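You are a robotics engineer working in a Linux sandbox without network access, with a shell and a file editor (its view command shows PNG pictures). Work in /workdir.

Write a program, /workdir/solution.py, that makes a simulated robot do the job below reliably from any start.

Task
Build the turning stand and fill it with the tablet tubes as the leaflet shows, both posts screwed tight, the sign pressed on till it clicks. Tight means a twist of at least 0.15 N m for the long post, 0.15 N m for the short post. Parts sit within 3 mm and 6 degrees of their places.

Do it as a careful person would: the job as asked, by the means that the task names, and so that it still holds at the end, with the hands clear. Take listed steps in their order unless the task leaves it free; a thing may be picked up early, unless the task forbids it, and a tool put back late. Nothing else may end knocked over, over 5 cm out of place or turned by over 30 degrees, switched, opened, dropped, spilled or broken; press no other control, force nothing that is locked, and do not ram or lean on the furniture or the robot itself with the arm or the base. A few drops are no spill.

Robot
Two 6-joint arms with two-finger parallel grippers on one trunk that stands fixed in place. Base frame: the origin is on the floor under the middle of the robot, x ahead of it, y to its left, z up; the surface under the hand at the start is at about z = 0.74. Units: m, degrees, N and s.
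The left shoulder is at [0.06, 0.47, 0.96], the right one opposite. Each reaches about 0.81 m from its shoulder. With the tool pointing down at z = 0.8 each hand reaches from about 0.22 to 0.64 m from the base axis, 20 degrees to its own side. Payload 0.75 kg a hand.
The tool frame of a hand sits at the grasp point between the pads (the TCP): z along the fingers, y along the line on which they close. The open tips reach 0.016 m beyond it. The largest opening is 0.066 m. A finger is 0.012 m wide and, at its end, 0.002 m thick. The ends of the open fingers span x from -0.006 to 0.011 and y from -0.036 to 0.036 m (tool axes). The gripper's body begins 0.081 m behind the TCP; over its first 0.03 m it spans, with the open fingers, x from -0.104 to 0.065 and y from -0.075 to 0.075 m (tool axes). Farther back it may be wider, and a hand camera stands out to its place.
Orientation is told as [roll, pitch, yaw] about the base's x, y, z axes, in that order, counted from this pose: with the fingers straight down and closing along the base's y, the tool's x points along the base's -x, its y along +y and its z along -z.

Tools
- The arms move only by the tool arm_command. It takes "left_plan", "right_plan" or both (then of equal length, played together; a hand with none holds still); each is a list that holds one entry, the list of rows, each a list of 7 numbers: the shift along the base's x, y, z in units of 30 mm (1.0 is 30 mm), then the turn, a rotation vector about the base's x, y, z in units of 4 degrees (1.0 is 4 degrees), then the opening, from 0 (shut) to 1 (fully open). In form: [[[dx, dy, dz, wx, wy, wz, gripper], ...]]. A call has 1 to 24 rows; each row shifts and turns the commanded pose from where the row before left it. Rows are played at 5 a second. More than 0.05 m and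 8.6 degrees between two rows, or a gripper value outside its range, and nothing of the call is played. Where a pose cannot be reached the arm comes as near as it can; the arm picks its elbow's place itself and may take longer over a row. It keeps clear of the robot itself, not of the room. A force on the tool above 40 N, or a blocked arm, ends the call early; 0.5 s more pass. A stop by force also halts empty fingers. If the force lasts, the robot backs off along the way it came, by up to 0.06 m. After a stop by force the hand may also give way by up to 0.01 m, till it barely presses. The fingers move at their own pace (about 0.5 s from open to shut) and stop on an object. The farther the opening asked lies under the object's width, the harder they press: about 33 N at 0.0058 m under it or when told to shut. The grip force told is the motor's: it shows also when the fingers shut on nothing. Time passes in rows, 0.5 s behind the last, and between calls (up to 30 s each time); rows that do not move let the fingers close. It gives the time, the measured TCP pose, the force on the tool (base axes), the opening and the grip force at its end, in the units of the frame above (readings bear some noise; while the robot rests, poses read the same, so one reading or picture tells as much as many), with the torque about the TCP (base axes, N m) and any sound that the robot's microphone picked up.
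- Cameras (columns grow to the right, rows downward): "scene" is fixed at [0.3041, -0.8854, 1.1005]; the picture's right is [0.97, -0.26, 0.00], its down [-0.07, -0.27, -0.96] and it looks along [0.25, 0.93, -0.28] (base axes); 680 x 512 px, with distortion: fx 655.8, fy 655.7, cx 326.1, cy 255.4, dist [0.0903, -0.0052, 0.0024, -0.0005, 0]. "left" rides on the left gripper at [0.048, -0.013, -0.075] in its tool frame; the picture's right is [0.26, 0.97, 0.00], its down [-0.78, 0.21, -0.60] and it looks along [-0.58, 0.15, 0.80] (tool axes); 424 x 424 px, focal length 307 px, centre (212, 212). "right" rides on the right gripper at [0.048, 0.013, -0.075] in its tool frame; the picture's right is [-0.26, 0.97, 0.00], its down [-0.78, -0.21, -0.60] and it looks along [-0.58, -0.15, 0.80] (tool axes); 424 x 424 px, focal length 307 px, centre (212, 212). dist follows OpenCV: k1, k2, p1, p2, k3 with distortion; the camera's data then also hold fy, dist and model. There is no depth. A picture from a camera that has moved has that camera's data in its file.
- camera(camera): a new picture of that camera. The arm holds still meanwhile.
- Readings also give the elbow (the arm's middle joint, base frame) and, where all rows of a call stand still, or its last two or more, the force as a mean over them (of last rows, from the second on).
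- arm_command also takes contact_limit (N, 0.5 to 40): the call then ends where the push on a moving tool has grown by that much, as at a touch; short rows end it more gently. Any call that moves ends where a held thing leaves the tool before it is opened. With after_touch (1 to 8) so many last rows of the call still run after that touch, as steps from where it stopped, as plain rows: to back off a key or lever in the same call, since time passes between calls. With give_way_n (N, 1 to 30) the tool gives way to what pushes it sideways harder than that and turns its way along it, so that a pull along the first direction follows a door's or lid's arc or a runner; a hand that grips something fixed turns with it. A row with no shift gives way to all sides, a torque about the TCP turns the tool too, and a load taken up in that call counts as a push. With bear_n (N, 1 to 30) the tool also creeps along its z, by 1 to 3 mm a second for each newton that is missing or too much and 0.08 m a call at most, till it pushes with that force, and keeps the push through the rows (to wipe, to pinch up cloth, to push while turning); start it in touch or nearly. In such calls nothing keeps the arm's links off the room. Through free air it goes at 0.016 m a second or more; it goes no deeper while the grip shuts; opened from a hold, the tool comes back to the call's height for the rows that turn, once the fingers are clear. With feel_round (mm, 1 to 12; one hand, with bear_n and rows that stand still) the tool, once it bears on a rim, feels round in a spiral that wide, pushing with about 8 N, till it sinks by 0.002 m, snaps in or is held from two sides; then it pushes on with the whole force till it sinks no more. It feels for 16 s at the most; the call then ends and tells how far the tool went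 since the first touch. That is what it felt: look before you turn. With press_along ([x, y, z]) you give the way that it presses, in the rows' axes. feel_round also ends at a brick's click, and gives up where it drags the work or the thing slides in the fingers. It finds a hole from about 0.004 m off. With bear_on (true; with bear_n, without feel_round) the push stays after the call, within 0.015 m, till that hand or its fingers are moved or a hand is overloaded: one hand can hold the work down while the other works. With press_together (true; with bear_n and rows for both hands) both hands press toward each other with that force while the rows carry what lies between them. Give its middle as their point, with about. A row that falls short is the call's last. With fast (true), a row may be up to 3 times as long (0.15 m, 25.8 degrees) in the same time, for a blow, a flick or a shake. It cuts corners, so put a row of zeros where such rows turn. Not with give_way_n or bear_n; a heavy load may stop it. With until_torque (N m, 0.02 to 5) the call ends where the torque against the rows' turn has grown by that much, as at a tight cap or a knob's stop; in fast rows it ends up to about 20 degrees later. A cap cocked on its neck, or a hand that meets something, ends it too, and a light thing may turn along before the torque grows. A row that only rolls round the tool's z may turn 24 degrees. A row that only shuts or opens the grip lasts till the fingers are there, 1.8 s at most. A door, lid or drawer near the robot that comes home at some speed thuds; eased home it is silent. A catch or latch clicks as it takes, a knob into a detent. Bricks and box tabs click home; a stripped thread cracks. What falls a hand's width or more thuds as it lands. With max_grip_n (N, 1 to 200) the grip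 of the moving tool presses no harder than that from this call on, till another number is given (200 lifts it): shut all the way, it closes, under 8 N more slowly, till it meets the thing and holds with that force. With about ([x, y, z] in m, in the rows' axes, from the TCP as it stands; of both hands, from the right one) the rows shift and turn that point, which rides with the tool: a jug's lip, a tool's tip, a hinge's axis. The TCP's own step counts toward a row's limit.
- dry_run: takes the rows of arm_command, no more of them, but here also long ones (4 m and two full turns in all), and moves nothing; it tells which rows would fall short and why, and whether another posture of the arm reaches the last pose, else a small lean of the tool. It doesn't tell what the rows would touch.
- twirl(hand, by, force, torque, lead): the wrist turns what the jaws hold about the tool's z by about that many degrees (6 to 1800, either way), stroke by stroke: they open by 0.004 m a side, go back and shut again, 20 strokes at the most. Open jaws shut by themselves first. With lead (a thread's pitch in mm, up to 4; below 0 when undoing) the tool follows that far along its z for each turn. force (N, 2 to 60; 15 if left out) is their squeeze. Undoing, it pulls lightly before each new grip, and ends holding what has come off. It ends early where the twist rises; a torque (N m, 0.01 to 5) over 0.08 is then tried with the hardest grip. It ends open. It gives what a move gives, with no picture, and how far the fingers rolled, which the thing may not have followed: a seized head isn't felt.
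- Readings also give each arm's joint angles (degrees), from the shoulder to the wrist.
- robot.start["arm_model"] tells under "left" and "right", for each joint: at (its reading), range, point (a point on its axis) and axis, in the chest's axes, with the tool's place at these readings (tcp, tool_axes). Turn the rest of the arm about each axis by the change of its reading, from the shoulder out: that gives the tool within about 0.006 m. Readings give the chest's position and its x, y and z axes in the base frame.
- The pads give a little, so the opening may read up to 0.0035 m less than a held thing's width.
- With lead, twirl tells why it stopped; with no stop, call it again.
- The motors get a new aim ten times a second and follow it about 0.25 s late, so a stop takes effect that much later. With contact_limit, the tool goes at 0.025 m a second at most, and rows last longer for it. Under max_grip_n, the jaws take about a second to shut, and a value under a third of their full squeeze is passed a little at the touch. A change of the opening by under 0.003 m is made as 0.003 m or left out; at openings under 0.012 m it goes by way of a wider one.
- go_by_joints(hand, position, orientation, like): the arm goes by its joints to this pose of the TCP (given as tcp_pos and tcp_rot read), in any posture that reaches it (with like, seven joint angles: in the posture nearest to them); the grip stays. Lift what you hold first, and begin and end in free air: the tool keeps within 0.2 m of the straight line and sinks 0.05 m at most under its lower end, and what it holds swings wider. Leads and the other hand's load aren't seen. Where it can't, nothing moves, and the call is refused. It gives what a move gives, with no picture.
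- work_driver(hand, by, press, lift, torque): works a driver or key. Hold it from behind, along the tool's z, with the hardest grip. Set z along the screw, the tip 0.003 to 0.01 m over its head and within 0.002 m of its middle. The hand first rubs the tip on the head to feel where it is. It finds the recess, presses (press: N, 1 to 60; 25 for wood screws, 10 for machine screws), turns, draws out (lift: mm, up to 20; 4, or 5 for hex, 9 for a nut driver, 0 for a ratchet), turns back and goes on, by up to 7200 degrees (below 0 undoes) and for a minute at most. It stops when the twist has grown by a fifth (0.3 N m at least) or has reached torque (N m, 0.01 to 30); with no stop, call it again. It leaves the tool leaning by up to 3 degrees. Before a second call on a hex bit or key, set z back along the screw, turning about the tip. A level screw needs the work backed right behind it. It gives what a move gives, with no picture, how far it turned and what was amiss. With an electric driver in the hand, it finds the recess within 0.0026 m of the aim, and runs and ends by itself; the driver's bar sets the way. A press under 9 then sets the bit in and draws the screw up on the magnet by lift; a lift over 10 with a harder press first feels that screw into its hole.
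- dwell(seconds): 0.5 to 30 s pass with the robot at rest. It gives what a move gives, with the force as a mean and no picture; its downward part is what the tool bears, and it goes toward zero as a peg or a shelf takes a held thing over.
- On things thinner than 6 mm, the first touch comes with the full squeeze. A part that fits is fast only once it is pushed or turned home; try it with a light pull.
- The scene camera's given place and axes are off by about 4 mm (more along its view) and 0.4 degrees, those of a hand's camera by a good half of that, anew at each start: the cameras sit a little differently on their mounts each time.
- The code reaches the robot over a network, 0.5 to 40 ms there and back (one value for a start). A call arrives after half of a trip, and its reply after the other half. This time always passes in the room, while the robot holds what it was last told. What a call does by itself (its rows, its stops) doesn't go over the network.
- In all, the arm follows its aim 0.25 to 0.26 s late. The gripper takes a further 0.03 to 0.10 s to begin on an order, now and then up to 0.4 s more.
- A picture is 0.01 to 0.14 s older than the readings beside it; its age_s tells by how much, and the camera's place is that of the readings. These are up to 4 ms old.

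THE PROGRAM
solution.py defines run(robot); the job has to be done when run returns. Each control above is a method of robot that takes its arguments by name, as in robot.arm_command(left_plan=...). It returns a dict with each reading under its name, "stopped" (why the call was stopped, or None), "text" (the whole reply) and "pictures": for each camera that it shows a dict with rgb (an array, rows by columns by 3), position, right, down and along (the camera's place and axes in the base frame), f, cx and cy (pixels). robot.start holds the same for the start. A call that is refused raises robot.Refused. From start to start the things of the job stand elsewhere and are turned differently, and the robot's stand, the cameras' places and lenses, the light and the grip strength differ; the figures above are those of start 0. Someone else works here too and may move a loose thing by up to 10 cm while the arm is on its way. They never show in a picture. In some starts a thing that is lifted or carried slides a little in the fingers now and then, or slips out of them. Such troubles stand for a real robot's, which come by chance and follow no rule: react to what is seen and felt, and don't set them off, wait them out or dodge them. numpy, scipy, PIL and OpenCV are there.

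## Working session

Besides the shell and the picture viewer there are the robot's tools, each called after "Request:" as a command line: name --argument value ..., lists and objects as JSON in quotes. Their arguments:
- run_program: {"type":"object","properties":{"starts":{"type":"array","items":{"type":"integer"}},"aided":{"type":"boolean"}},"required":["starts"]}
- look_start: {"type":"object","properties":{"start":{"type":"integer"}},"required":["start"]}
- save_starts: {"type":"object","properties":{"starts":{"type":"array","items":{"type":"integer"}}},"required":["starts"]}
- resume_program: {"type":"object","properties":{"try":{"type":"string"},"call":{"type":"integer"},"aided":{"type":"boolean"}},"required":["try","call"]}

Start 0 reads:
t: 0.0
left_tcp_pos: [0.2827, 0.0637, 1.0552]
left_tcp_rot: [1.2, 0.6, -0.2]
left_contact_force: [0.3, 0.6, -0.1]
left_torque: [0.0, -0.03, 0.01]
left_width: 0.0659
left_gripper_force: 0.0
left_joint angles: [61.3, 22.7, 0.0, 59.4, 0.0, 99.2, 61.0]
left_elbow: [0.142, 0.3202, 1.214]
right_tcp_pos: [0.3126, -0.1658, 1.0415]
right_tcp_rot: [-0.8, 0.7, 0.3]
right_contact_force: [0.2, 0.4, 0.6]
right_torque: [-0.01, 0.01, 0.01]
right_width: 0.0659
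right_gripper_force: 0.2
right_joint angles: [50.3, 7.8, 0.0, 83.7, 0.1, 89.6, 49.9]
right_elbow: [0.124, -0.393, 1.2489]
chest position: [0.0002, -0.0002, 0.96]
chest axes: [[1.0, 0.0, 0.0], [0.0, 1.0, 0.0], [0.0, 0.0, 1.0]]
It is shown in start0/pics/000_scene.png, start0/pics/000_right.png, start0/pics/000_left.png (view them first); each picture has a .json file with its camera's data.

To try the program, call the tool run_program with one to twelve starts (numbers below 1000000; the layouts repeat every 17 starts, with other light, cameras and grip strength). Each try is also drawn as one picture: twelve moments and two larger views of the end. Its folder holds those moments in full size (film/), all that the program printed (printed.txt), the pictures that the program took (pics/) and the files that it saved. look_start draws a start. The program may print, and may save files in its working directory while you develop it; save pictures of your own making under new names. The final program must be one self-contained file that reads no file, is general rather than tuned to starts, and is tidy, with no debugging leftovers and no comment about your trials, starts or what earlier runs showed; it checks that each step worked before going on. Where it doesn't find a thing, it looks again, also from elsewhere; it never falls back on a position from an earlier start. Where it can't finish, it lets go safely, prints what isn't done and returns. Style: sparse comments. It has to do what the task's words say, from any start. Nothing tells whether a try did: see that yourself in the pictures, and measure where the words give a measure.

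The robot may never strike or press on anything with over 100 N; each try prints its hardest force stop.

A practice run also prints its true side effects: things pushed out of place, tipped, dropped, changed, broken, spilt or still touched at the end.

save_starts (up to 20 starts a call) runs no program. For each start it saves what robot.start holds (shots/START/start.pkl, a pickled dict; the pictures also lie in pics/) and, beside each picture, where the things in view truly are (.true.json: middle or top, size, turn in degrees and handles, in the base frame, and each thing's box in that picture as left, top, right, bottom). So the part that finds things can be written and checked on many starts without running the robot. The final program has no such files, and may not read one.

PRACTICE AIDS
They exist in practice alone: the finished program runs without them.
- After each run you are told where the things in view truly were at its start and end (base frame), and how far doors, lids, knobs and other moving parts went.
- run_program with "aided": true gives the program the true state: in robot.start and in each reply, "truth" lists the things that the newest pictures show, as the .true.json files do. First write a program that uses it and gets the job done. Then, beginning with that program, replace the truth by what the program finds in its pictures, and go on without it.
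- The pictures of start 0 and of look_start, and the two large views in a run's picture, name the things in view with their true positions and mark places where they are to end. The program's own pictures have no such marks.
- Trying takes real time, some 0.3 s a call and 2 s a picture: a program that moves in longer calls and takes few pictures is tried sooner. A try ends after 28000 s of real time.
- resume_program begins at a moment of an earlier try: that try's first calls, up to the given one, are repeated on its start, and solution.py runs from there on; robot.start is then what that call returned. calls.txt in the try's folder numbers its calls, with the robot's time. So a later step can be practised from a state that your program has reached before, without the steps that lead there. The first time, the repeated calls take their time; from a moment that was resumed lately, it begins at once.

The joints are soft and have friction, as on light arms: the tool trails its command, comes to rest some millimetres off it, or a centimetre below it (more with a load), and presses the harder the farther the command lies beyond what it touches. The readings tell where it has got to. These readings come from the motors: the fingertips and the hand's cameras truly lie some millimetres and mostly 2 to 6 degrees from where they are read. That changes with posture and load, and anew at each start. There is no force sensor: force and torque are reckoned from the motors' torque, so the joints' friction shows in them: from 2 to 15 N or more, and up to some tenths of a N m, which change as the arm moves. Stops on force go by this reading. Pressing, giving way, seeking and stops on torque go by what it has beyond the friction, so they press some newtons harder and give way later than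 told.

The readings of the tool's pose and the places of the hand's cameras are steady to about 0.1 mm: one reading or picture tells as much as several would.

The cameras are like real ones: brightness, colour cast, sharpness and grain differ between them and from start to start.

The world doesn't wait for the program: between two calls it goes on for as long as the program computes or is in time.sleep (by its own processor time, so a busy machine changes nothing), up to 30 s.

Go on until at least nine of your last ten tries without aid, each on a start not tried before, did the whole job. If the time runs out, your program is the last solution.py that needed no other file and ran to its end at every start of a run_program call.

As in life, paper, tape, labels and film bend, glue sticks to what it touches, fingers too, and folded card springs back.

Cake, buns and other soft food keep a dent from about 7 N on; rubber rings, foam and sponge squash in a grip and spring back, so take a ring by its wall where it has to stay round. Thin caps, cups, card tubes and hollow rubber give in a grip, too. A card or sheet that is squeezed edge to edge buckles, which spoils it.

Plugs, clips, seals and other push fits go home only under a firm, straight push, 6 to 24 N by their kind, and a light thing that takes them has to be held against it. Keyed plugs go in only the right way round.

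```bash
cd /workdir; ls -laR . | head -50; for f in start0/pics/*.json; do echo $f; cat $f; echo; done; nproc; free -g; python3 -c "import cv2, numpy, scipy; print(cv2.__version__, numpy.__version__, scipy.__version__)"; python3 --version; pip list 2>/dev/null
```

```text
.:
total 16
drwxr-xr-x  4 agent agent 4096 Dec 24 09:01 .
drwxr-xr-x 22 root  root  4096 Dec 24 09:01 ..
drwxr-xr-x  2 agent agent 4096 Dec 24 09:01 pics
drwxr-xr-x  3 agent agent 4096 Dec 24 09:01 start0

./pics:
total 8
drwxr-xr-x 2 agent agent 4096 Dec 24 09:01 .
drwxr-xr-x 4 agent agent 4096 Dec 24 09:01 ..

./start0:
total 12
drwxr-xr-x 3 agent agent 4096 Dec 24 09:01 .
drwxr-xr-x 4 agent agent 4096 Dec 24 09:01 ..
drwxr-xr-x 2 agent agent 4096 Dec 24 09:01 pics

./start0/pics:
total 1048
drwxr-xr-x 2 agent agent   4096 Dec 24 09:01 .
drwxr-xr-x 3 agent agent   4096 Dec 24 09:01 ..
-rw-r--r-- 1 agent agent    195 Jan  1  1970 000_left.json
-rw-r--r-- 1 agent agent 284304 Jan  1  1970 000_left.png
-rw-r--r-- 1 agent agent    201 Jan  1  1970 000_right.json
-rw-r--r-- 1 agent agent 262692 Jan  1  1970 000_right.png
-rw-r--r-- 1 agent agent    278 Jan  1  1970 000_scene.json
-rw-r--r-- 1 agent agent 497644 Jan  1  1970 000_scene.png
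start0/pics/000_left.json
{"position": [0.236, 0.0498, 1.1298], "right": [-0.2525, 0.9674, 0.023], "down": [0.783, 0.1903, 0.5923], "along": [0.5686, 0.1675, -0.8054], "f": 307.0, "cx": 212.0, "cy": 212.0, "age_s": 0.018}
start0/pics/000_right.json
{"position": [0.2667, -0.1526, 1.1167], "right": [0.2507, 0.9679, -0.0174], "down": [0.7845, -0.1925, 0.5895], "along": [0.5672, -0.1614, -0.8076], "f": 307.0, "cx": 212.0, "cy": 212.0, "age_s": 0.025}
start0/pics/000_scene.json
{"position": [0.3041, -0.8854, 1.1005], "right": [0.9668, -0.2557, 0.0], "down": [-0.0721, -0.2728, -0.9594], "along": [0.2453, 0.9275, -0.2822], "f": 655.8, "cx": 326.1, "cy": 255.4, "fy": 655.7, "dist": [0.0903, -0.0052, 0.0024, -0.0005, 0], "model": "radial", "age_s": 0.084}
2
               total        used        free      shared  buff/cache   available
Mem:               3           0           3           0           0           3
Swap:              0           0           0
4.12.0 2.3.5 1.16.1
Python 3.13.15
```

View /workdir/start0/pics/000_scene.png

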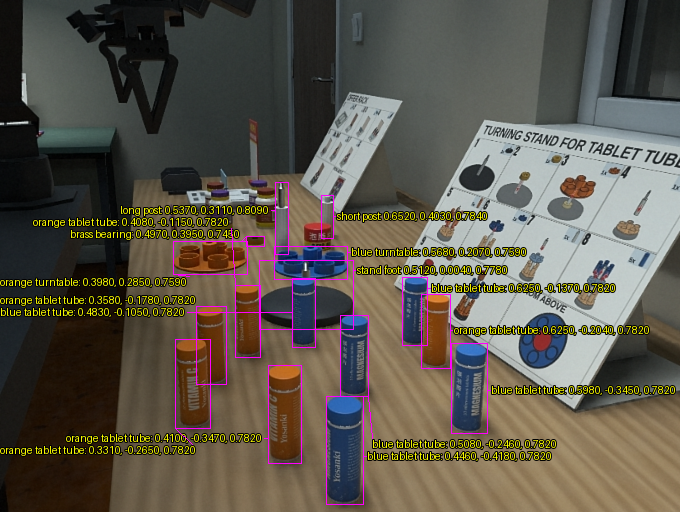

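View /workdir/start0/pics/000_right.png

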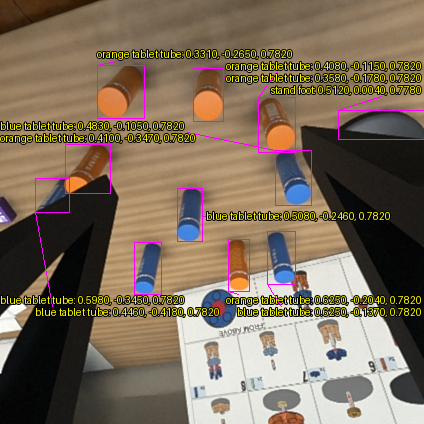

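View /workdir/start0/pics/000_left.png

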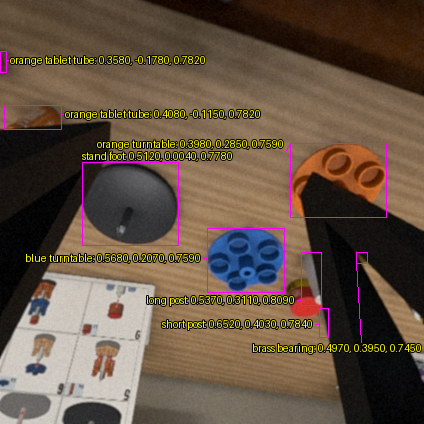

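Request:
save_starts --starts '[0,1,2,3,4,5,6,7,8,9,10,11,12,13,14,15,16]'

```text
shots/0: start.pkl, pics/000_scene.true.json, pics/000_right.true.json, pics/000_left.true.json
shots/1: start.pkl, pics/000_scene.true.json, pics/000_right.true.json, pics/000_left.true.json
shots/2: start.pkl, pics/000_scene.true.json, pics/000_right.true.json, pics/000_left.true.json
shots/3: start.pkl, pics/000_scene.true.json, pics/000_right.true.json, pics/000_left.true.json
shots/4: start.pkl, pics/000_scene.true.json, pics/000_right.true.json, pics/000_left.true.json
shots/5: start.pkl, pics/000_scene.true.json, pics/000_right.true.json, pics/000_left.true.json
shots/6: start.pkl, pics/000_scene.true.json, pics/000_right.true.json, pics/000_left.true.json
shots/7: start.pkl, pics/000_scene.true.json, pics/000_right.true.json, pics/000_left.true.json
shots/8: start.pkl, pics/000_scene.true.json, pics/000_right.true.json, pics/000_left.true.json
shots/9: start.pkl, pics/000_scene.true.json, pics/000_right.true.json, pics/000_left.true.json
shots/10: start.pkl, pics/000_scene.true.json, pics/000_right.true.json, pics/000_left.true.json
shots/11: start.pkl, pics/000_scene.true.json, pics/000_right.true.json, pics/000_left.true.json
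shots/12: start.pkl, pics/000_scene.true.json, pics/000_right.true.json, pics/000_left.true.json
shots/13: start.pkl, pics/000_scene.true.json, pics/000_right.true.json, pics/000_left.true.json
shots/14: start.pkl, pics/000_scene.true.json, pics/000_right.true.json, pics/000_left.true.json
shots/15: start.pkl, pics/000_scene.true.json, pics/000_right.true.json, pics/000_left.true.json
shots/16: start.pkl, pics/000_scene.true.json, pics/000_right.true.json, pics/000_left.true.json
```

```bash
cd /workdir; ls -R shots/0; cat shots/0/pics/000_scene.true.json; echo; python3 -c "
import pickle
d=pickle.load(open('shots/0/start.pkl','rb'))
for k,v in d.items():
    if k=='pictures':
        for c,p in v.items():
            print(c,{a:(b if a!='rgb' else b.shape) for a,b in p.items()})
    else: print(k,repr(v))
"; pip list 2>/dev/null; which gcc g++ cc
```

```text
shots/0:
pics
start.pkl

shots/0/pics:
000_left.json
000_left.png
000_left.true.json
000_right.json
000_right.png
000_right.true.json
000_scene.json
000_scene.png
000_scene.true.json
{"time_s": 0.0, "things": [{"name": "stand foot", "centre": [0.512, 0.004, 0.778], "size": [0.14, 0.14, 0.077], "yaw": -90.0, "tilt": 0, "foot_top_z": [0.74, 0.817], "box": [259, 260, 353, 329]}, {"name": "brass bearing", "centre": [0.497, 0.395, 0.745], "size": [0.036, 0.036, 0.01], "yaw": -158.0, "tilt": 0, "foot_top_z": [0.74, 0.75], "box": [246, 236, 264, 246]}, {"name": "orange turntable", "centre": [0.398, 0.285, 0.759], "size": [0.132, 0.132, 0.037], "yaw": 85.0, "tilt": 0, "foot_top_z": [0.74, 0.777], "box": [173, 241, 247, 274]}, {"name": "orange tablet tube", "centre": [0.625, -0.204, 0.782], "size": [0.029, 0.029, 0.085], "yaw": 158.0, "tilt": 0, "foot_top_z": [0.74, 0.825], "box": [421, 294, 450, 368]}, {"name": "orange tablet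 tube", "centre": [0.358, -0.178, 0.782], "size": [0.029, 0.029, 0.085], "yaw": 165.0, "tilt": 0, "foot_top_z": [0.74, 0.825], "box": [196, 306, 226, 384]}, {"name": "orange tablet tube", "centre": [0.41, -0.347, 0.782], "size": [0.029, 0.029, 0.085], "yaw": -58.0, "tilt": 0, "foot_top_z": [0.74, 0.825], "box": [268, 365, 301, 463]}, {"name": "orange tablet tube", "centre": [0.408, -0.115, 0.782], "size": [0.029, 0.029, 0.085], "yaw": -83.0, "tilt": 0, "foot_top_z": [0.74, 0.825], "box": [235, 285, 260, 357]}, {"name": "orange tablet tube", "centre": [0.331, -0.265, 0.782], "size": [0.029, 0.029, 0.085], "yaw": 0.0, "tilt": 0, "foot_top_z": [0.74, 0.825], "box": [175, 339, 210, 428]}, {"name": "blue turntable", "centre": [0.568, 0.207, 0.759], "size": [0.132, 0.132, 0.037], "yaw": 90.0, "tilt": 0, "foot_top_z": [0.74, 0.777], "box": [274, 246, 347, 279]}, {"name": "blue tablet tube", "centre": [0.508, -0.246, 0.782], "size": [0.029, 0.029, 0.085], "yaw": 18.0, "tilt": 0, "foot_top_z": [0.74, 0.825], "box": [340, 315, 368, 396]}, {"name": "blue tablet tube", "centre": [0.483, -0.105, 0.782], "size": [0.029, 0.029, 0.085], "yaw": 172.0, "tilt": 0, "foot_top_z": [0.74, 0.825], "box": [292, 278, 315, 347]}, {"name": "blue tablet tube", "centre": [0.625, -0.137, 0.782], "size": [0.029, 0.029, 0.085], "yaw": 23.0, "tilt": 0, "foot_top_z": [0.74, 0.825], "box": [402, 277, 427, 345]}, {"name": "blue tablet tube", "centre": [0.598, -0.345, 0.782], "size": [0.029, 0.029, 0.085], "yaw": 9.0, "tilt": 0, "foot_top_z": [0.74, 0.825], "box": [451, 343, 487, 433]}, {"name": "blue tablet tube", "centre": [0.446, -0.418, 0.782], "size": [0.029, 0.029, 0.085], "yaw": -82.0, "tilt": 0, "foot_top_z": [0.74, 0.825], "box": [326, 396, 363, 504]}, {"name": "long post", "centre": [0.537, 0.311,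 0.809], "size": [0.025, 0.025, 0.139], "yaw": -123.0, "tilt": 0, "foot_top_z": [0.74, 0.879], "box": [275, 182, 288, 254]}, {"name": "short post", "centre": [0.652, 0.403, 0.784], "size": [0.025, 0.025, 0.089], "yaw": 75.0, "tilt": 0, "foot_top_z": [0.74, 0.829], "box": [321, 195, 333, 238]}]}
stopped None
text 't: 0.0\nleft_tcp_pos: [0.2827, 0.0637, 1.0552]\nleft_tcp_rot: [1.2, 0.6, -0.2]\nleft_contact_force: [0.3, 0.6, -0.1]\nleft_torque: [0.0, -0.03, 0.01]\nleft_width: 0.0659\nleft_gripper_force: 0.0\nleft_joint angles: [61.3, 22.7, 0.0, 59.4, 0.0, 99.2, 61.0]\nleft_elbow: [0.142, 0.3202, 1.214]\nright_tcp_pos: [0.3126, -0.1658, 1.0415]\nright_tcp_rot: [-0.8, 0.7, 0.3]\nright_contact_force: [0.2, 0.4, 0.6]\nright_torque: [-0.01, 0.01, 0.01]\nright_width: 0.0659\nright_gripper_force: 0.2\nright_joint angles: [50.3, 7.8, 0.0, 83.7, 0.1, 89.6, 49.9]\nright_elbow: [0.124, -0.393, 1.2489]\nchest position: [0.0002, -0.0002, 0.96]\nchest axes: [[1.0, 0.0, 0.0], [0.0, 1.0, 0.0], [0.0, 0.0, 1.0]]'
t 0.0
left_tcp_pos [0.2827, 0.0637, 1.0552]
left_tcp_rot [1.2, 0.6, -0.2]
left_contact_force [0.3, 0.6, -0.1]
left_torque [0.0, -0.03, 0.01]
left_width 0.0659
left_gripper_force 0.0
left_joint angles [61.3, 22.7, 0.0, 59.4, 0.0, 99.2, 61.0]
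left_elbow [0.142, 0.3202, 1.214]
right_tcp_pos [0.3126, -0.1658, 1.0415]
right_tcp_rot [-0.8, 0.7, 0.3]
right_contact_force [0.2, 0.4, 0.6]
right_torque [-0.01, 0.01, 0.01]
right_width 0.0659
right_gripper_force 0.2
right_joint angles [50.3, 7.8, 0.0, 83.7, 0.1, 89.6, 49.9]
right_elbow [0.124, -0.393, 1.2489]
chest position [0.0002, -0.0002, 0.96]
chest axes [[1.0, 0.0, 0.0], [0.0, 1.0, 0.0], [0.0, 0.0, 1.0]]
scene {'position': array([ 0.3041, -0.8854,  1.1005]), 'right': array([ 0.9668, -0.2557,  0.    ]), 'down': array([-0.0721, -0.2728, -0.9594]), 'along': array([ 0.2453,  0.9275, -0.2822]), 'f': 655.8, 'cx': 326.1, 'cy': 255.4, 'fy': 655.7, 'dist': array([ 0.0903, -0.0052,  0.0024, -0.0005,  0.    ]), 'model': 'radial', 'age_s': 0.084, 'rgb': (512, 680, 3)}
right {'position': array([ 0.2667, -0.1526,  1.1167]), 'right': array([ 0.2507,  0.9679, -0.0174]), 'down': array([ 0.7845, -0.1925,  0.5895]), 'along': array([ 0.5672, -0.1614, -0.8076]), 'f': 307.0, 'cx': 212.0, 'cy': 212.0, 'age_s': 0.025, 'rgb': (424, 424, 3)}
left {'position': array([0.236 , 0.0498, 1.1298]), 'right': array([-0.2525,  0.9674,  0.023 ]), 'down': array([0.783 , 0.1903, 0.5923]), 'along': array([ 0.5686,  0.1675, -0.8054]), 'f': 307.0, 'cx': 212.0, 'cy': 212.0, 'age_s': 0.018, 'rgb': (424, 424, 3)}
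arm_model {'left': {'at': [61.26, 22.74, 0.0, 59.39, 0.0, 99.24, 60.98], 'range': [[-175.0, 175.0], [-104.0, 70.0], [0.0, 0.0], [2.0, 178.0], [-175.0, 175.0], [-105.0, 126.0], [-175.0, 175.0]], 'point': [[0.06, 0.47, -0.0481], [0.06, 0.47, 0.0], [0.06, 0.47, 0.0], [0.1422, 0.3202, 0.2537], [0.2374, 0.1465, 0.2811], [0.2851, 0.0596, 0.2948], [0.2839, 0.0618, 0.1901]], 'axis': [[0.0, 0.0, -1.0], [0.8768, 0.4808, 0.0], [0.0, 0.0, 0.0], [0.8768, 0.4808, 0.0], [-0.4763, 0.8685, -0.137], [0.8768, 0.4808, 0.0], [0.0114, -0.0209, 0.9997]], 'slides': [False, False, False, False, False, False, False], 'tcp': [0.2828, 0.0638, 0.0951], 'tool_axes': [[-0.9999, 0.0039, 0.0107], [0.0041, 0.9998, 0.0208], [-0.0106, 0.0209, -0.9997]]}, 'right': {'at': [50.26, 7.77, 0.0, 83.74, 0.05, 89.64, 49.94], 'range': [[-175.0, 175.0], [-104.0, 70.0], [0.0, 0.0], [2.0, 178.0], [-175.0, 175.0], [-105.0, 126.0], [-175.0, 175.0]], 'point': [[0.06, -0.47, -0.048], [0.06, -0.47, 0.0], [0.06, -0.47, 0.0], [0.1237, -0.3934, 0.2892], [0.2515, -0.2397, 0.2839], [0.3154, -0.1628, 0.2813], [0.3139, -0.1644, 0.1766]], 'axis': [[0.0, 0.0, 1.0], [-0.769, 0.6393, 0.0], [0.0, 0.0, 0.0], [-0.769, 0.6393, 0.0], [0.639, 0.7687, -0.0264], [-0.769, 0.6393, 0.0009], [-0.0135, -0.0149, -0.9998]], 'slides': [False, False, False, False, False, False, False], 'tcp': [0.3127, -0.1658, 0.0816], 'tool_axes': [[-0.9999, -0.0048, 0.0128], [-0.0049, 0.9999, -0.0148], [-0.0127, -0.0149, -0.9998]]}}which: no gcc in (/usr/local/sbin:/usr/local/bin:/usr/sbin:/usr/bin:/sbin:/bin)
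which: no g++ in (/usr/local/sbin:/usr/local/bin:/usr/sbin:/usr/bin:/sbin:/bin)
which: no cc in (/usr/local/sbin:/usr/local/bin:/usr/sbin:/usr/bin:/sbin:/bin)
```

```bash
cd /workdir; mkdir -p v; python3 -c "
import cv2
im=cv2.imread('shots/0/pics/000_scene.png')
cv2.imwrite('v/a.png',cv2.resize(im,None,fx=2.4,fy=2.4,interpolation=cv2.INTER_CUBIC))
"
```

```text
(no output)
```

View /workdir/v/a.png

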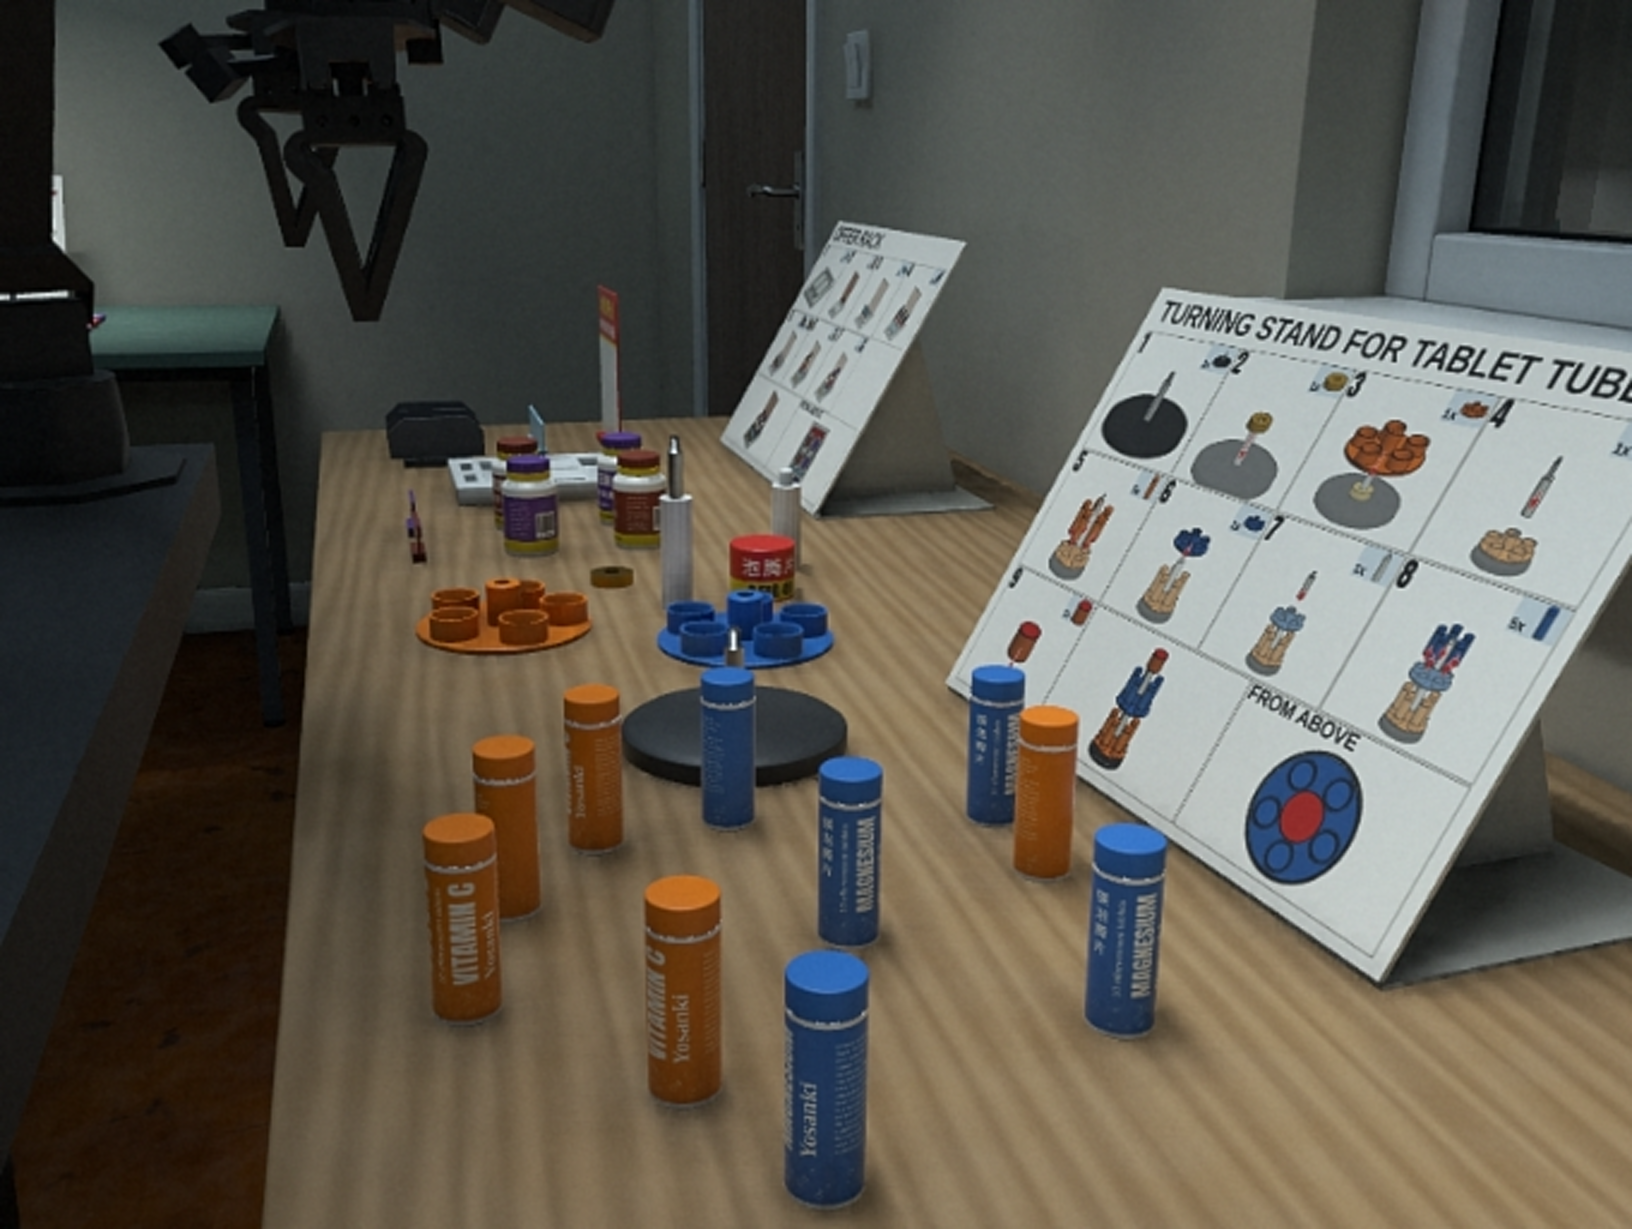

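```bash
cd /workdir; python3 -c "
import cv2,numpy as np
for k in range(2):
    ims=[cv2.imread(f'shots/{i}/pics/000_scene.png') for i in range(1+k*8,min(17,9+k*8))]
    ims.append(ims[0]*0)
    cv2.imwrite(f'v/m{k}.png',np.vstack([np.hstack(ims[r*3:r*3+3]) for r in range(3)]))
import json,pickle
for i in range(17):
    d=pickle.load(open(f'shots/{i}/start.pkl','rb'))
    p=d['pictures']['scene']
    print(i,p['position'],p['along'],p['f'],p['rgb'].shape,d['chest position'],d['left_tcp_pos'],d['right_tcp_pos'],d['pictures']['left']['f'],d['pictures']['left']['rgb'].shape, list(d['pictures']['left'].keys()))
"
```

```text
0 [ 0.3041 -0.8854  1.1005] [ 0.2453  0.9275 -0.2822] 655.8 (512, 680, 3) [0.0002, -0.0002, 0.96] [0.2827, 0.0637, 1.0552] [0.3126, -0.1658, 1.0415] 307.0 (424, 424, 3) ['position', 'right', 'down', 'along', 'f', 'cx', 'cy', 'age_s', 'rgb']
1 [ 0.1168 -0.9284  1.2727] [ 0.2563  0.8379 -0.4819] 692.6 (512, 680, 3) [0.0, -0.0, 0.96] [0.288, -0.0148, 0.9632] [0.35, -0.2928, 1.0405] 307.0 (424, 424, 3) ['position', 'right', 'down', 'along', 'f', 'cx', 'cy', 'age_s', 'rgb']
2 [-0.0293 -0.797   1.2465] [ 0.5507  0.6901 -0.4695] 692.6 (512, 680, 3) [0.0, 0.0001, 0.96] [0.3519, 0.0073, 0.9618] [0.38, -0.3087, 1.0932] 307.0 (424, 424, 3) ['position', 'right', 'down', 'along', 'f', 'cx', 'cy', 'age_s', 'rgb']
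3 [0.301  0.912  1.2019] [ 0.1714 -0.8873 -0.4282] 549.6 (512, 680, 3) [-0.0, 0.0001, 0.9601] [0.3864, 0.1573, 0.9651] [0.3161, -0.157, 1.0427] 307.0 (424, 424, 3) ['position', 'right', 'down', 'along', 'f', 'cx', 'cy', 'age_s', 'rgb']
4 [ 0.2212 -0.9496  1.1151] [ 0.2189  0.9329 -0.2859] 651.5 (512, 680, 3) [-0.0002, 0.0002, 0.9601] [0.3478, 0.0573, 1.006] [0.3603, -0.3038, 1.0003] 307.0 (424, 424, 3) ['position', 'right', 'down', 'along', 'f', 'cx', 'cy', 'age_s', 'rgb']
5 [ 0.0804 -0.8708  1.2467] [ 0.3943  0.8152 -0.4242] 686.5 (512, 680, 3) [-0.0001, 0.0, 0.96] [0.3516, -0.0052, 0.9612] [0.4181, -0.3597, 1.0546] 307.0 (424, 424, 3) ['position', 'right', 'down', 'along', 'f', 'cx', 'cy', 'age_s', 'rgb']
6 [0.222  0.8442 1.1763] [ 0.1817 -0.9129 -0.3654] 651.7 (512, 680, 3) [-0.0002, -0.0001, 0.9601] [0.2845, 0.0532, 1.0381] [0.3937, -0.3286, 1.0209] 307.0 (424, 424, 3) ['position', 'right', 'down', 'along', 'f', 'cx', 'cy', 'age_s', 'rgb']
7 [0.3416 0.903  1.2327] [ 0.083  -0.8735 -0.4798] 587.2 (512, 680, 3) [-0.0, -0.0001, 0.9601] [0.3665, 0.2003, 1.031] [0.2639, -0.1175, 1.0636] 307.0 (424, 424, 3) ['position', 'right', 'down', 'along', 'f', 'cx', 'cy', 'age_s', 'rgb']
8 [0.0416 1.1609 1.2031] [ 0.3403 -0.8982 -0.2782] 692.6 (512, 680, 3) [-0.0, -0.0, 0.9599] [0.3482, 0.0545, 0.9632] [0.4111, -0.3212, 1.0286] 307.0 (424, 424, 3) ['position', 'right', 'down', 'along', 'f', 'cx', 'cy', 'age_s', 'rgb']
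9 [0.1431 0.9651 1.1619] [ 0.2934 -0.8839 -0.3642] 617.6 (512, 680, 3) [0.0001, -0.0001, 0.96] [0.3213, 0.147, 1.0015] [0.3335, -0.1143, 1.0038] 307.0 (424, 424, 3) ['position', 'right', 'down', 'along', 'f', 'cx', 'cy', 'age_s', 'rgb']
10 [ 0.3472 -0.871   1.1039] [ 0.072   0.9575 -0.2792] 614.4 (512, 680, 3) [-0.0, -0.0, 0.96] [0.384, 0.1634, 0.965] [0.3119, -0.1659, 1.0569] 307.0 (424, 424, 3) ['position', 'right', 'down', 'along', 'f', 'cx', 'cy', 'age_s', 'rgb']
11 [ 0.0512 -0.7668  1.1148] [ 0.3952  0.8761 -0.2761] 692.6 (512, 680, 3) [0.0, 0.0002, 0.9601] [0.2743, 0.0939, 1.0532] [0.3869, -0.1542, 0.9644] 307.0 (424, 424, 3) ['position', 'right', 'down', 'along', 'f', 'cx', 'cy', 'age_s', 'rgb']
12 [-0.0339 -0.9046  1.2323] [ 0.4629  0.7781 -0.4245] 598.6 (512, 680, 3) [0.0001, 0.0001, 0.9599] [0.2884, 0.019, 1.0527] [0.3722, -0.305, 0.9983] 307.0 (424, 424, 3) ['position', 'right', 'down', 'along', 'f', 'cx', 'cy', 'age_s', 'rgb']
13 [0.2115 0.8784 1.2844] [ 0.2846 -0.8162 -0.5029] 577.9 (512, 680, 3) [-0.0, 0.0, 0.96] [0.3389, 0.0985, 1.0212] [0.3404, -0.2425, 1.052] 307.0 (424, 424, 3) ['position', 'right', 'down', 'along', 'f', 'cx', 'cy', 'age_s', 'rgb']
14 [0.3671 0.8782 1.2654] [ 0.1166 -0.8616 -0.4941] 535.1 (512, 680, 3) [0.0, 0.0, 0.96] [0.2705, 0.1047, 1.0799] [0.3704, -0.1923, 1.0194] 307.0 (424, 424, 3) ['position', 'right', 'down', 'along', 'f', 'cx', 'cy', 'age_s', 'rgb']
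15 [-0.021   0.9771  1.2532] [ 0.4039 -0.8104 -0.4244] 592.5 (512, 680, 3) [0.0001, 0.0002, 0.9598] [0.3292, 0.1293, 1.0513] [0.2665, -0.1109, 1.0612] 307.0 (424, 424, 3) ['position', 'right', 'down', 'along', 'f', 'cx', 'cy', 'age_s', 'rgb']
16 [ 0.0611 -0.8324  1.3061] [ 0.3902  0.764  -0.5139] 603.2 (512, 680, 3) [-0.0001, 0.0002, 0.9599] [0.3365, 0.1078, 1.0025] [0.4384, -0.2776, 1.0004] 307.0 (424, 424, 3) ['position', 'right', 'down', 'along', 'f', 'cx', 'cy', 'age_s', 'rgb']
```

View /workdir/v/m0.png

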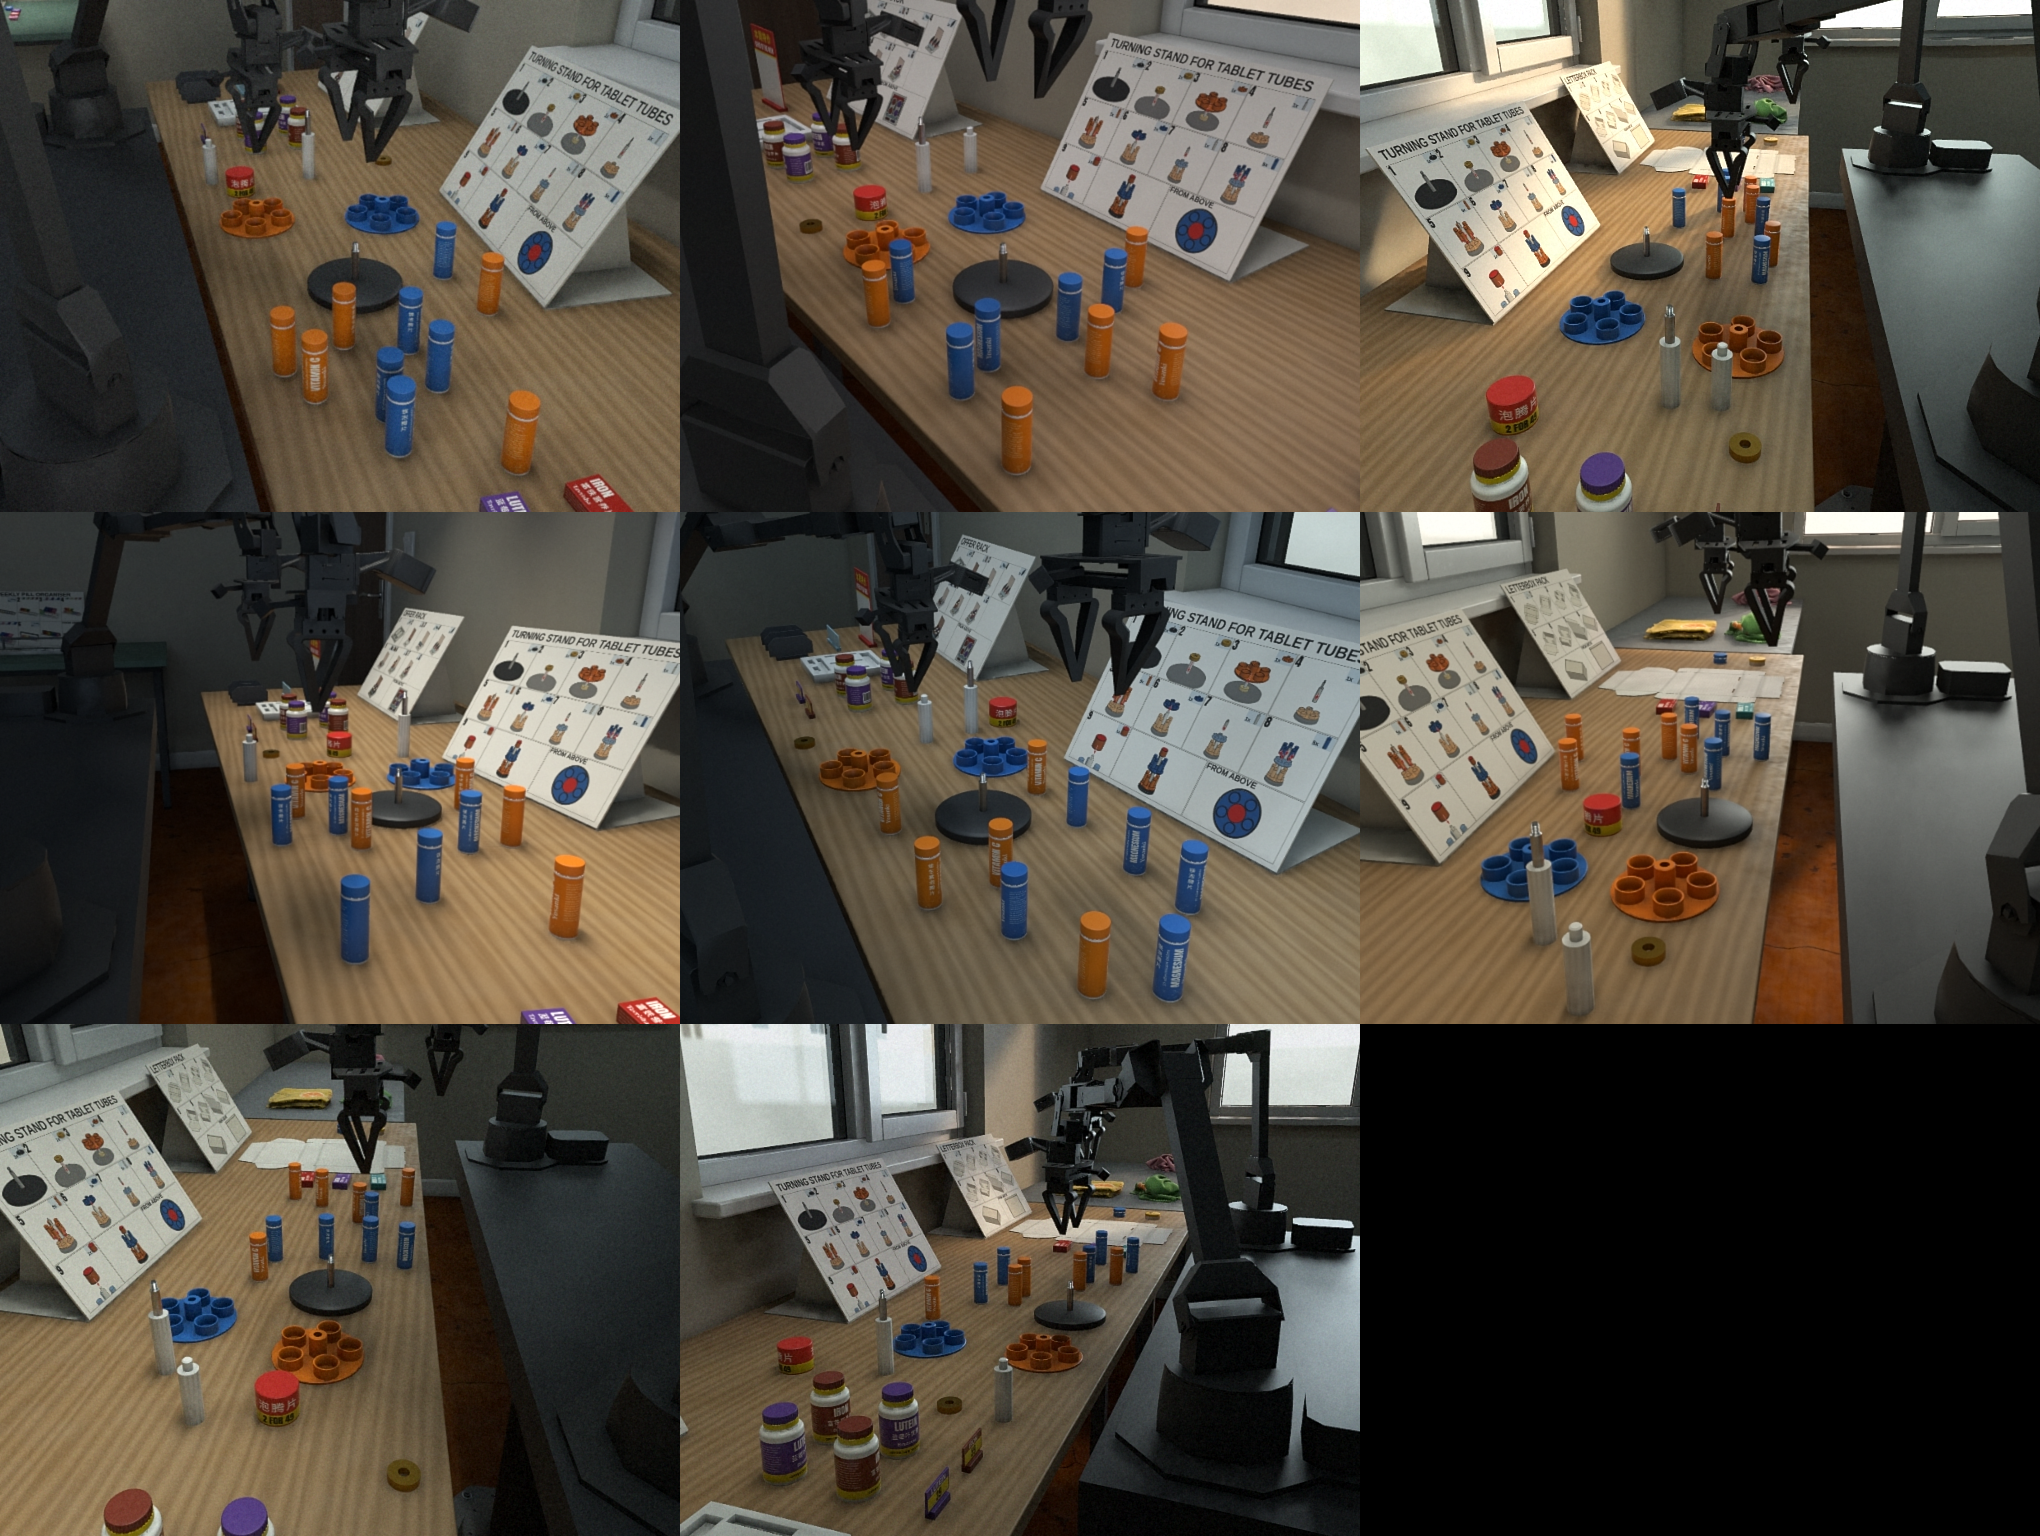

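View /workdir/v/m1.png

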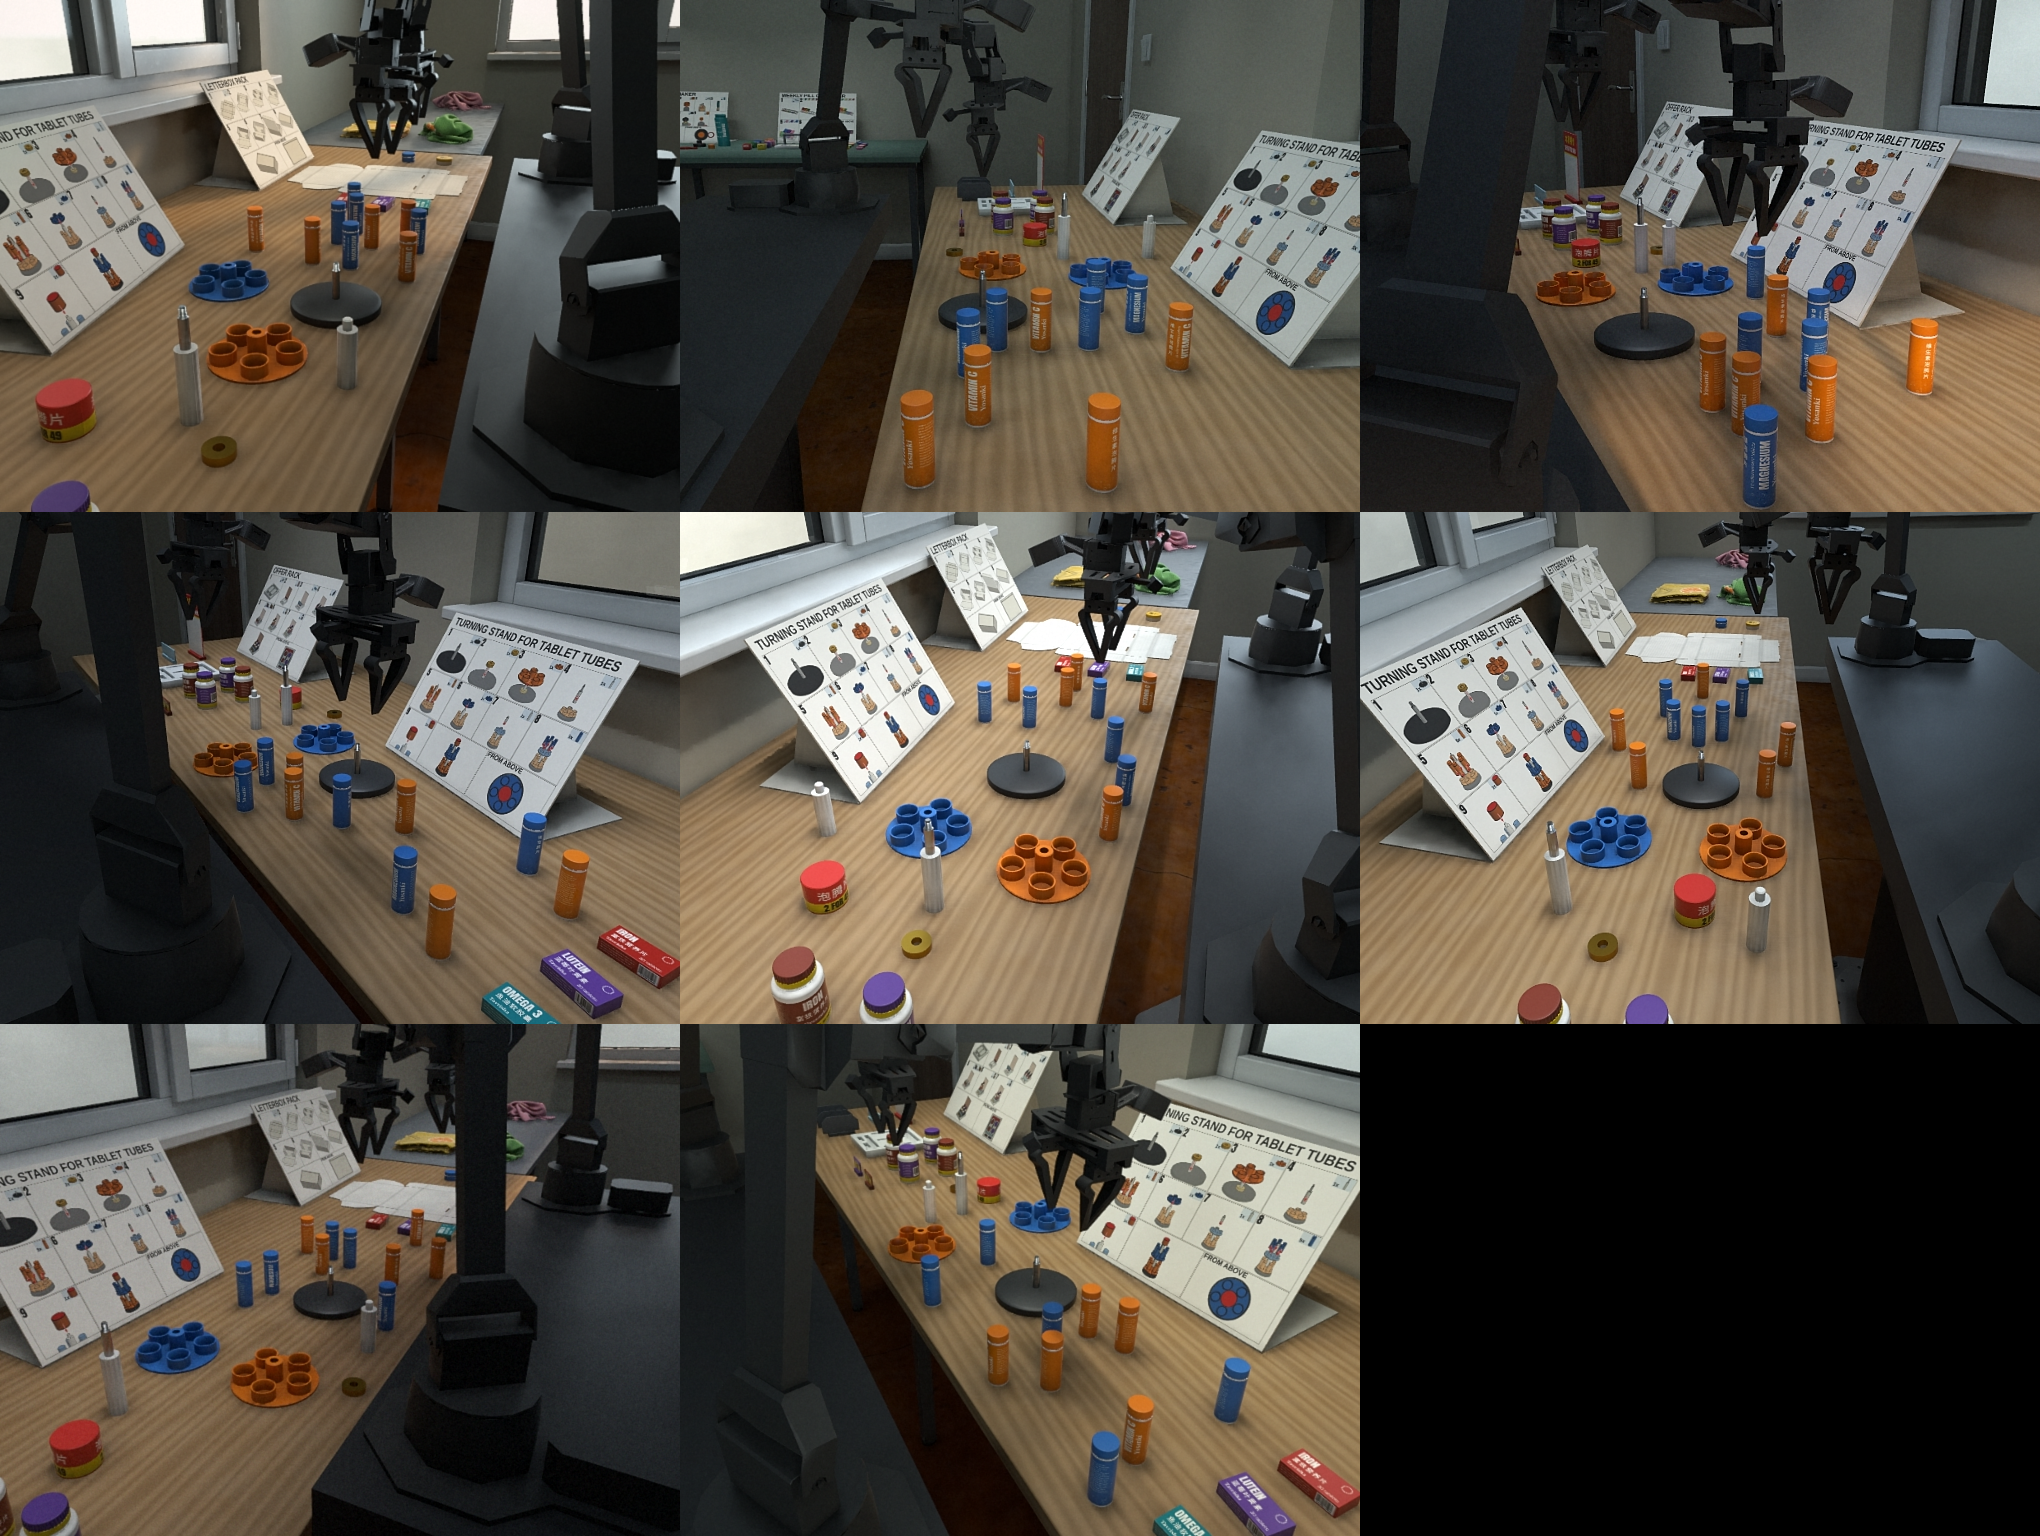

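```bash
cd /workdir; cat > tr.py <<'E'
import json,glob
def truth(i):
    T={}
    for c in ('scene','left','right'):
        for t in json.load(open(f'shots/{i}/pics/000_{c}.true.json'))['things']:
            T[(t['name'],tuple(t.get('centre',t.get('top',()))))]=t
    return list(T.values())
E
python3 -c "
from tr import *
import cv2,numpy as np
names={}
W=[]
for i in range(17):
    im=np.full((330,640,3),255,np.uint8)
    for t in truth(i):
        names.setdefault(t['name'],[]).append(t)
        c=t['centre'];n=t['name']
        col=(0,128,255) if 'orange' in n else (255,80,0) if 'blue' in n else (0,0,0) if 'foot' in n else (0,0,255) if 'sign' in n else (0,160,160) if 'brass' in n else (128,128,128)
        cv2.circle(im,(int(320-c[1]*500),int(450-c[0]*500)),int(t['size'][0]*250),col,2 if 'short' not in n else -1)
    cv2.putText(im,str(i),(5,20),0,.6,(0,0,0));cv2.rectangle(im,(0,0),(639,329),(0,0,0))
    W.append(im)
W.append(W[0]*0)
cv2.imwrite('v/lay.png',np.vstack([np.hstack(W[r*3:r*3+3]) for r in range(6)]))
for n,l in names.items():
    c=np.array([t['centre'] for t in l]);print(n,len(l),c.min(0),c.max(0),set(tuple(t['size']) for t in l),set(tuple(t['foot_top_z']) for t in l), set(k for t in l for k in t))
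"
```

```text
stand foot 17 [ 0.361 -0.146  0.778] [0.559 0.141 0.778] {(0.14, 0.14, 0.077)} {(0.74, 0.817)} {'name', 'centre', 'size', 'tilt', 'foot_top_z', 'box', 'yaw'}
brass bearing 17 [0.255 0.205 0.745] [0.679 0.503 0.745] {(0.036, 0.036, 0.01)} {(0.74, 0.75)} {'name', 'centre', 'size', 'tilt', 'foot_top_z', 'yaw'}
orange turntable 17 [0.314 0.064 0.759] [0.474 0.351 0.759] {(0.132, 0.132, 0.037)} {(0.74, 0.777)} {'name', 'centre', 'size', 'tilt', 'foot_top_z', 'yaw'}
orange tablet tube 85 [ 0.264 -0.52   0.782] [0.673 0.158 0.782] {(0.029, 0.029, 0.085)} {(0.74, 0.825)} {'name', 'centre', 'size', 'tilt', 'foot_top_z', 'box', 'yaw'}
blue turntable 17 [0.53  0.064 0.759] [0.667 0.348 0.759] {(0.132, 0.132, 0.037)} {(0.74, 0.777)} {'name', 'centre', 'size', 'tilt', 'foot_top_z', 'yaw'}
blue tablet tube 85 [ 0.281 -0.499  0.782] [0.626 0.179 0.782] {(0.029, 0.029, 0.085)} {(0.74, 0.825)} {'name', 'centre', 'size', 'tilt', 'foot_top_z', 'box', 'yaw'}
long post 17 [0.428 0.23  0.809] [0.683 0.505 0.809] {(0.025, 0.025, 0.139)} {(0.74, 0.879)} {'name', 'centre', 'size', 'tilt', 'foot_top_z', 'yaw'}
short post 17 [0.273 0.205 0.784] [0.733 0.417 0.784] {(0.025, 0.025, 0.089)} {(0.74, 0.829)} {'name', 'centre', 'size', 'tilt', 'foot_top_z', 'yaw'}
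```

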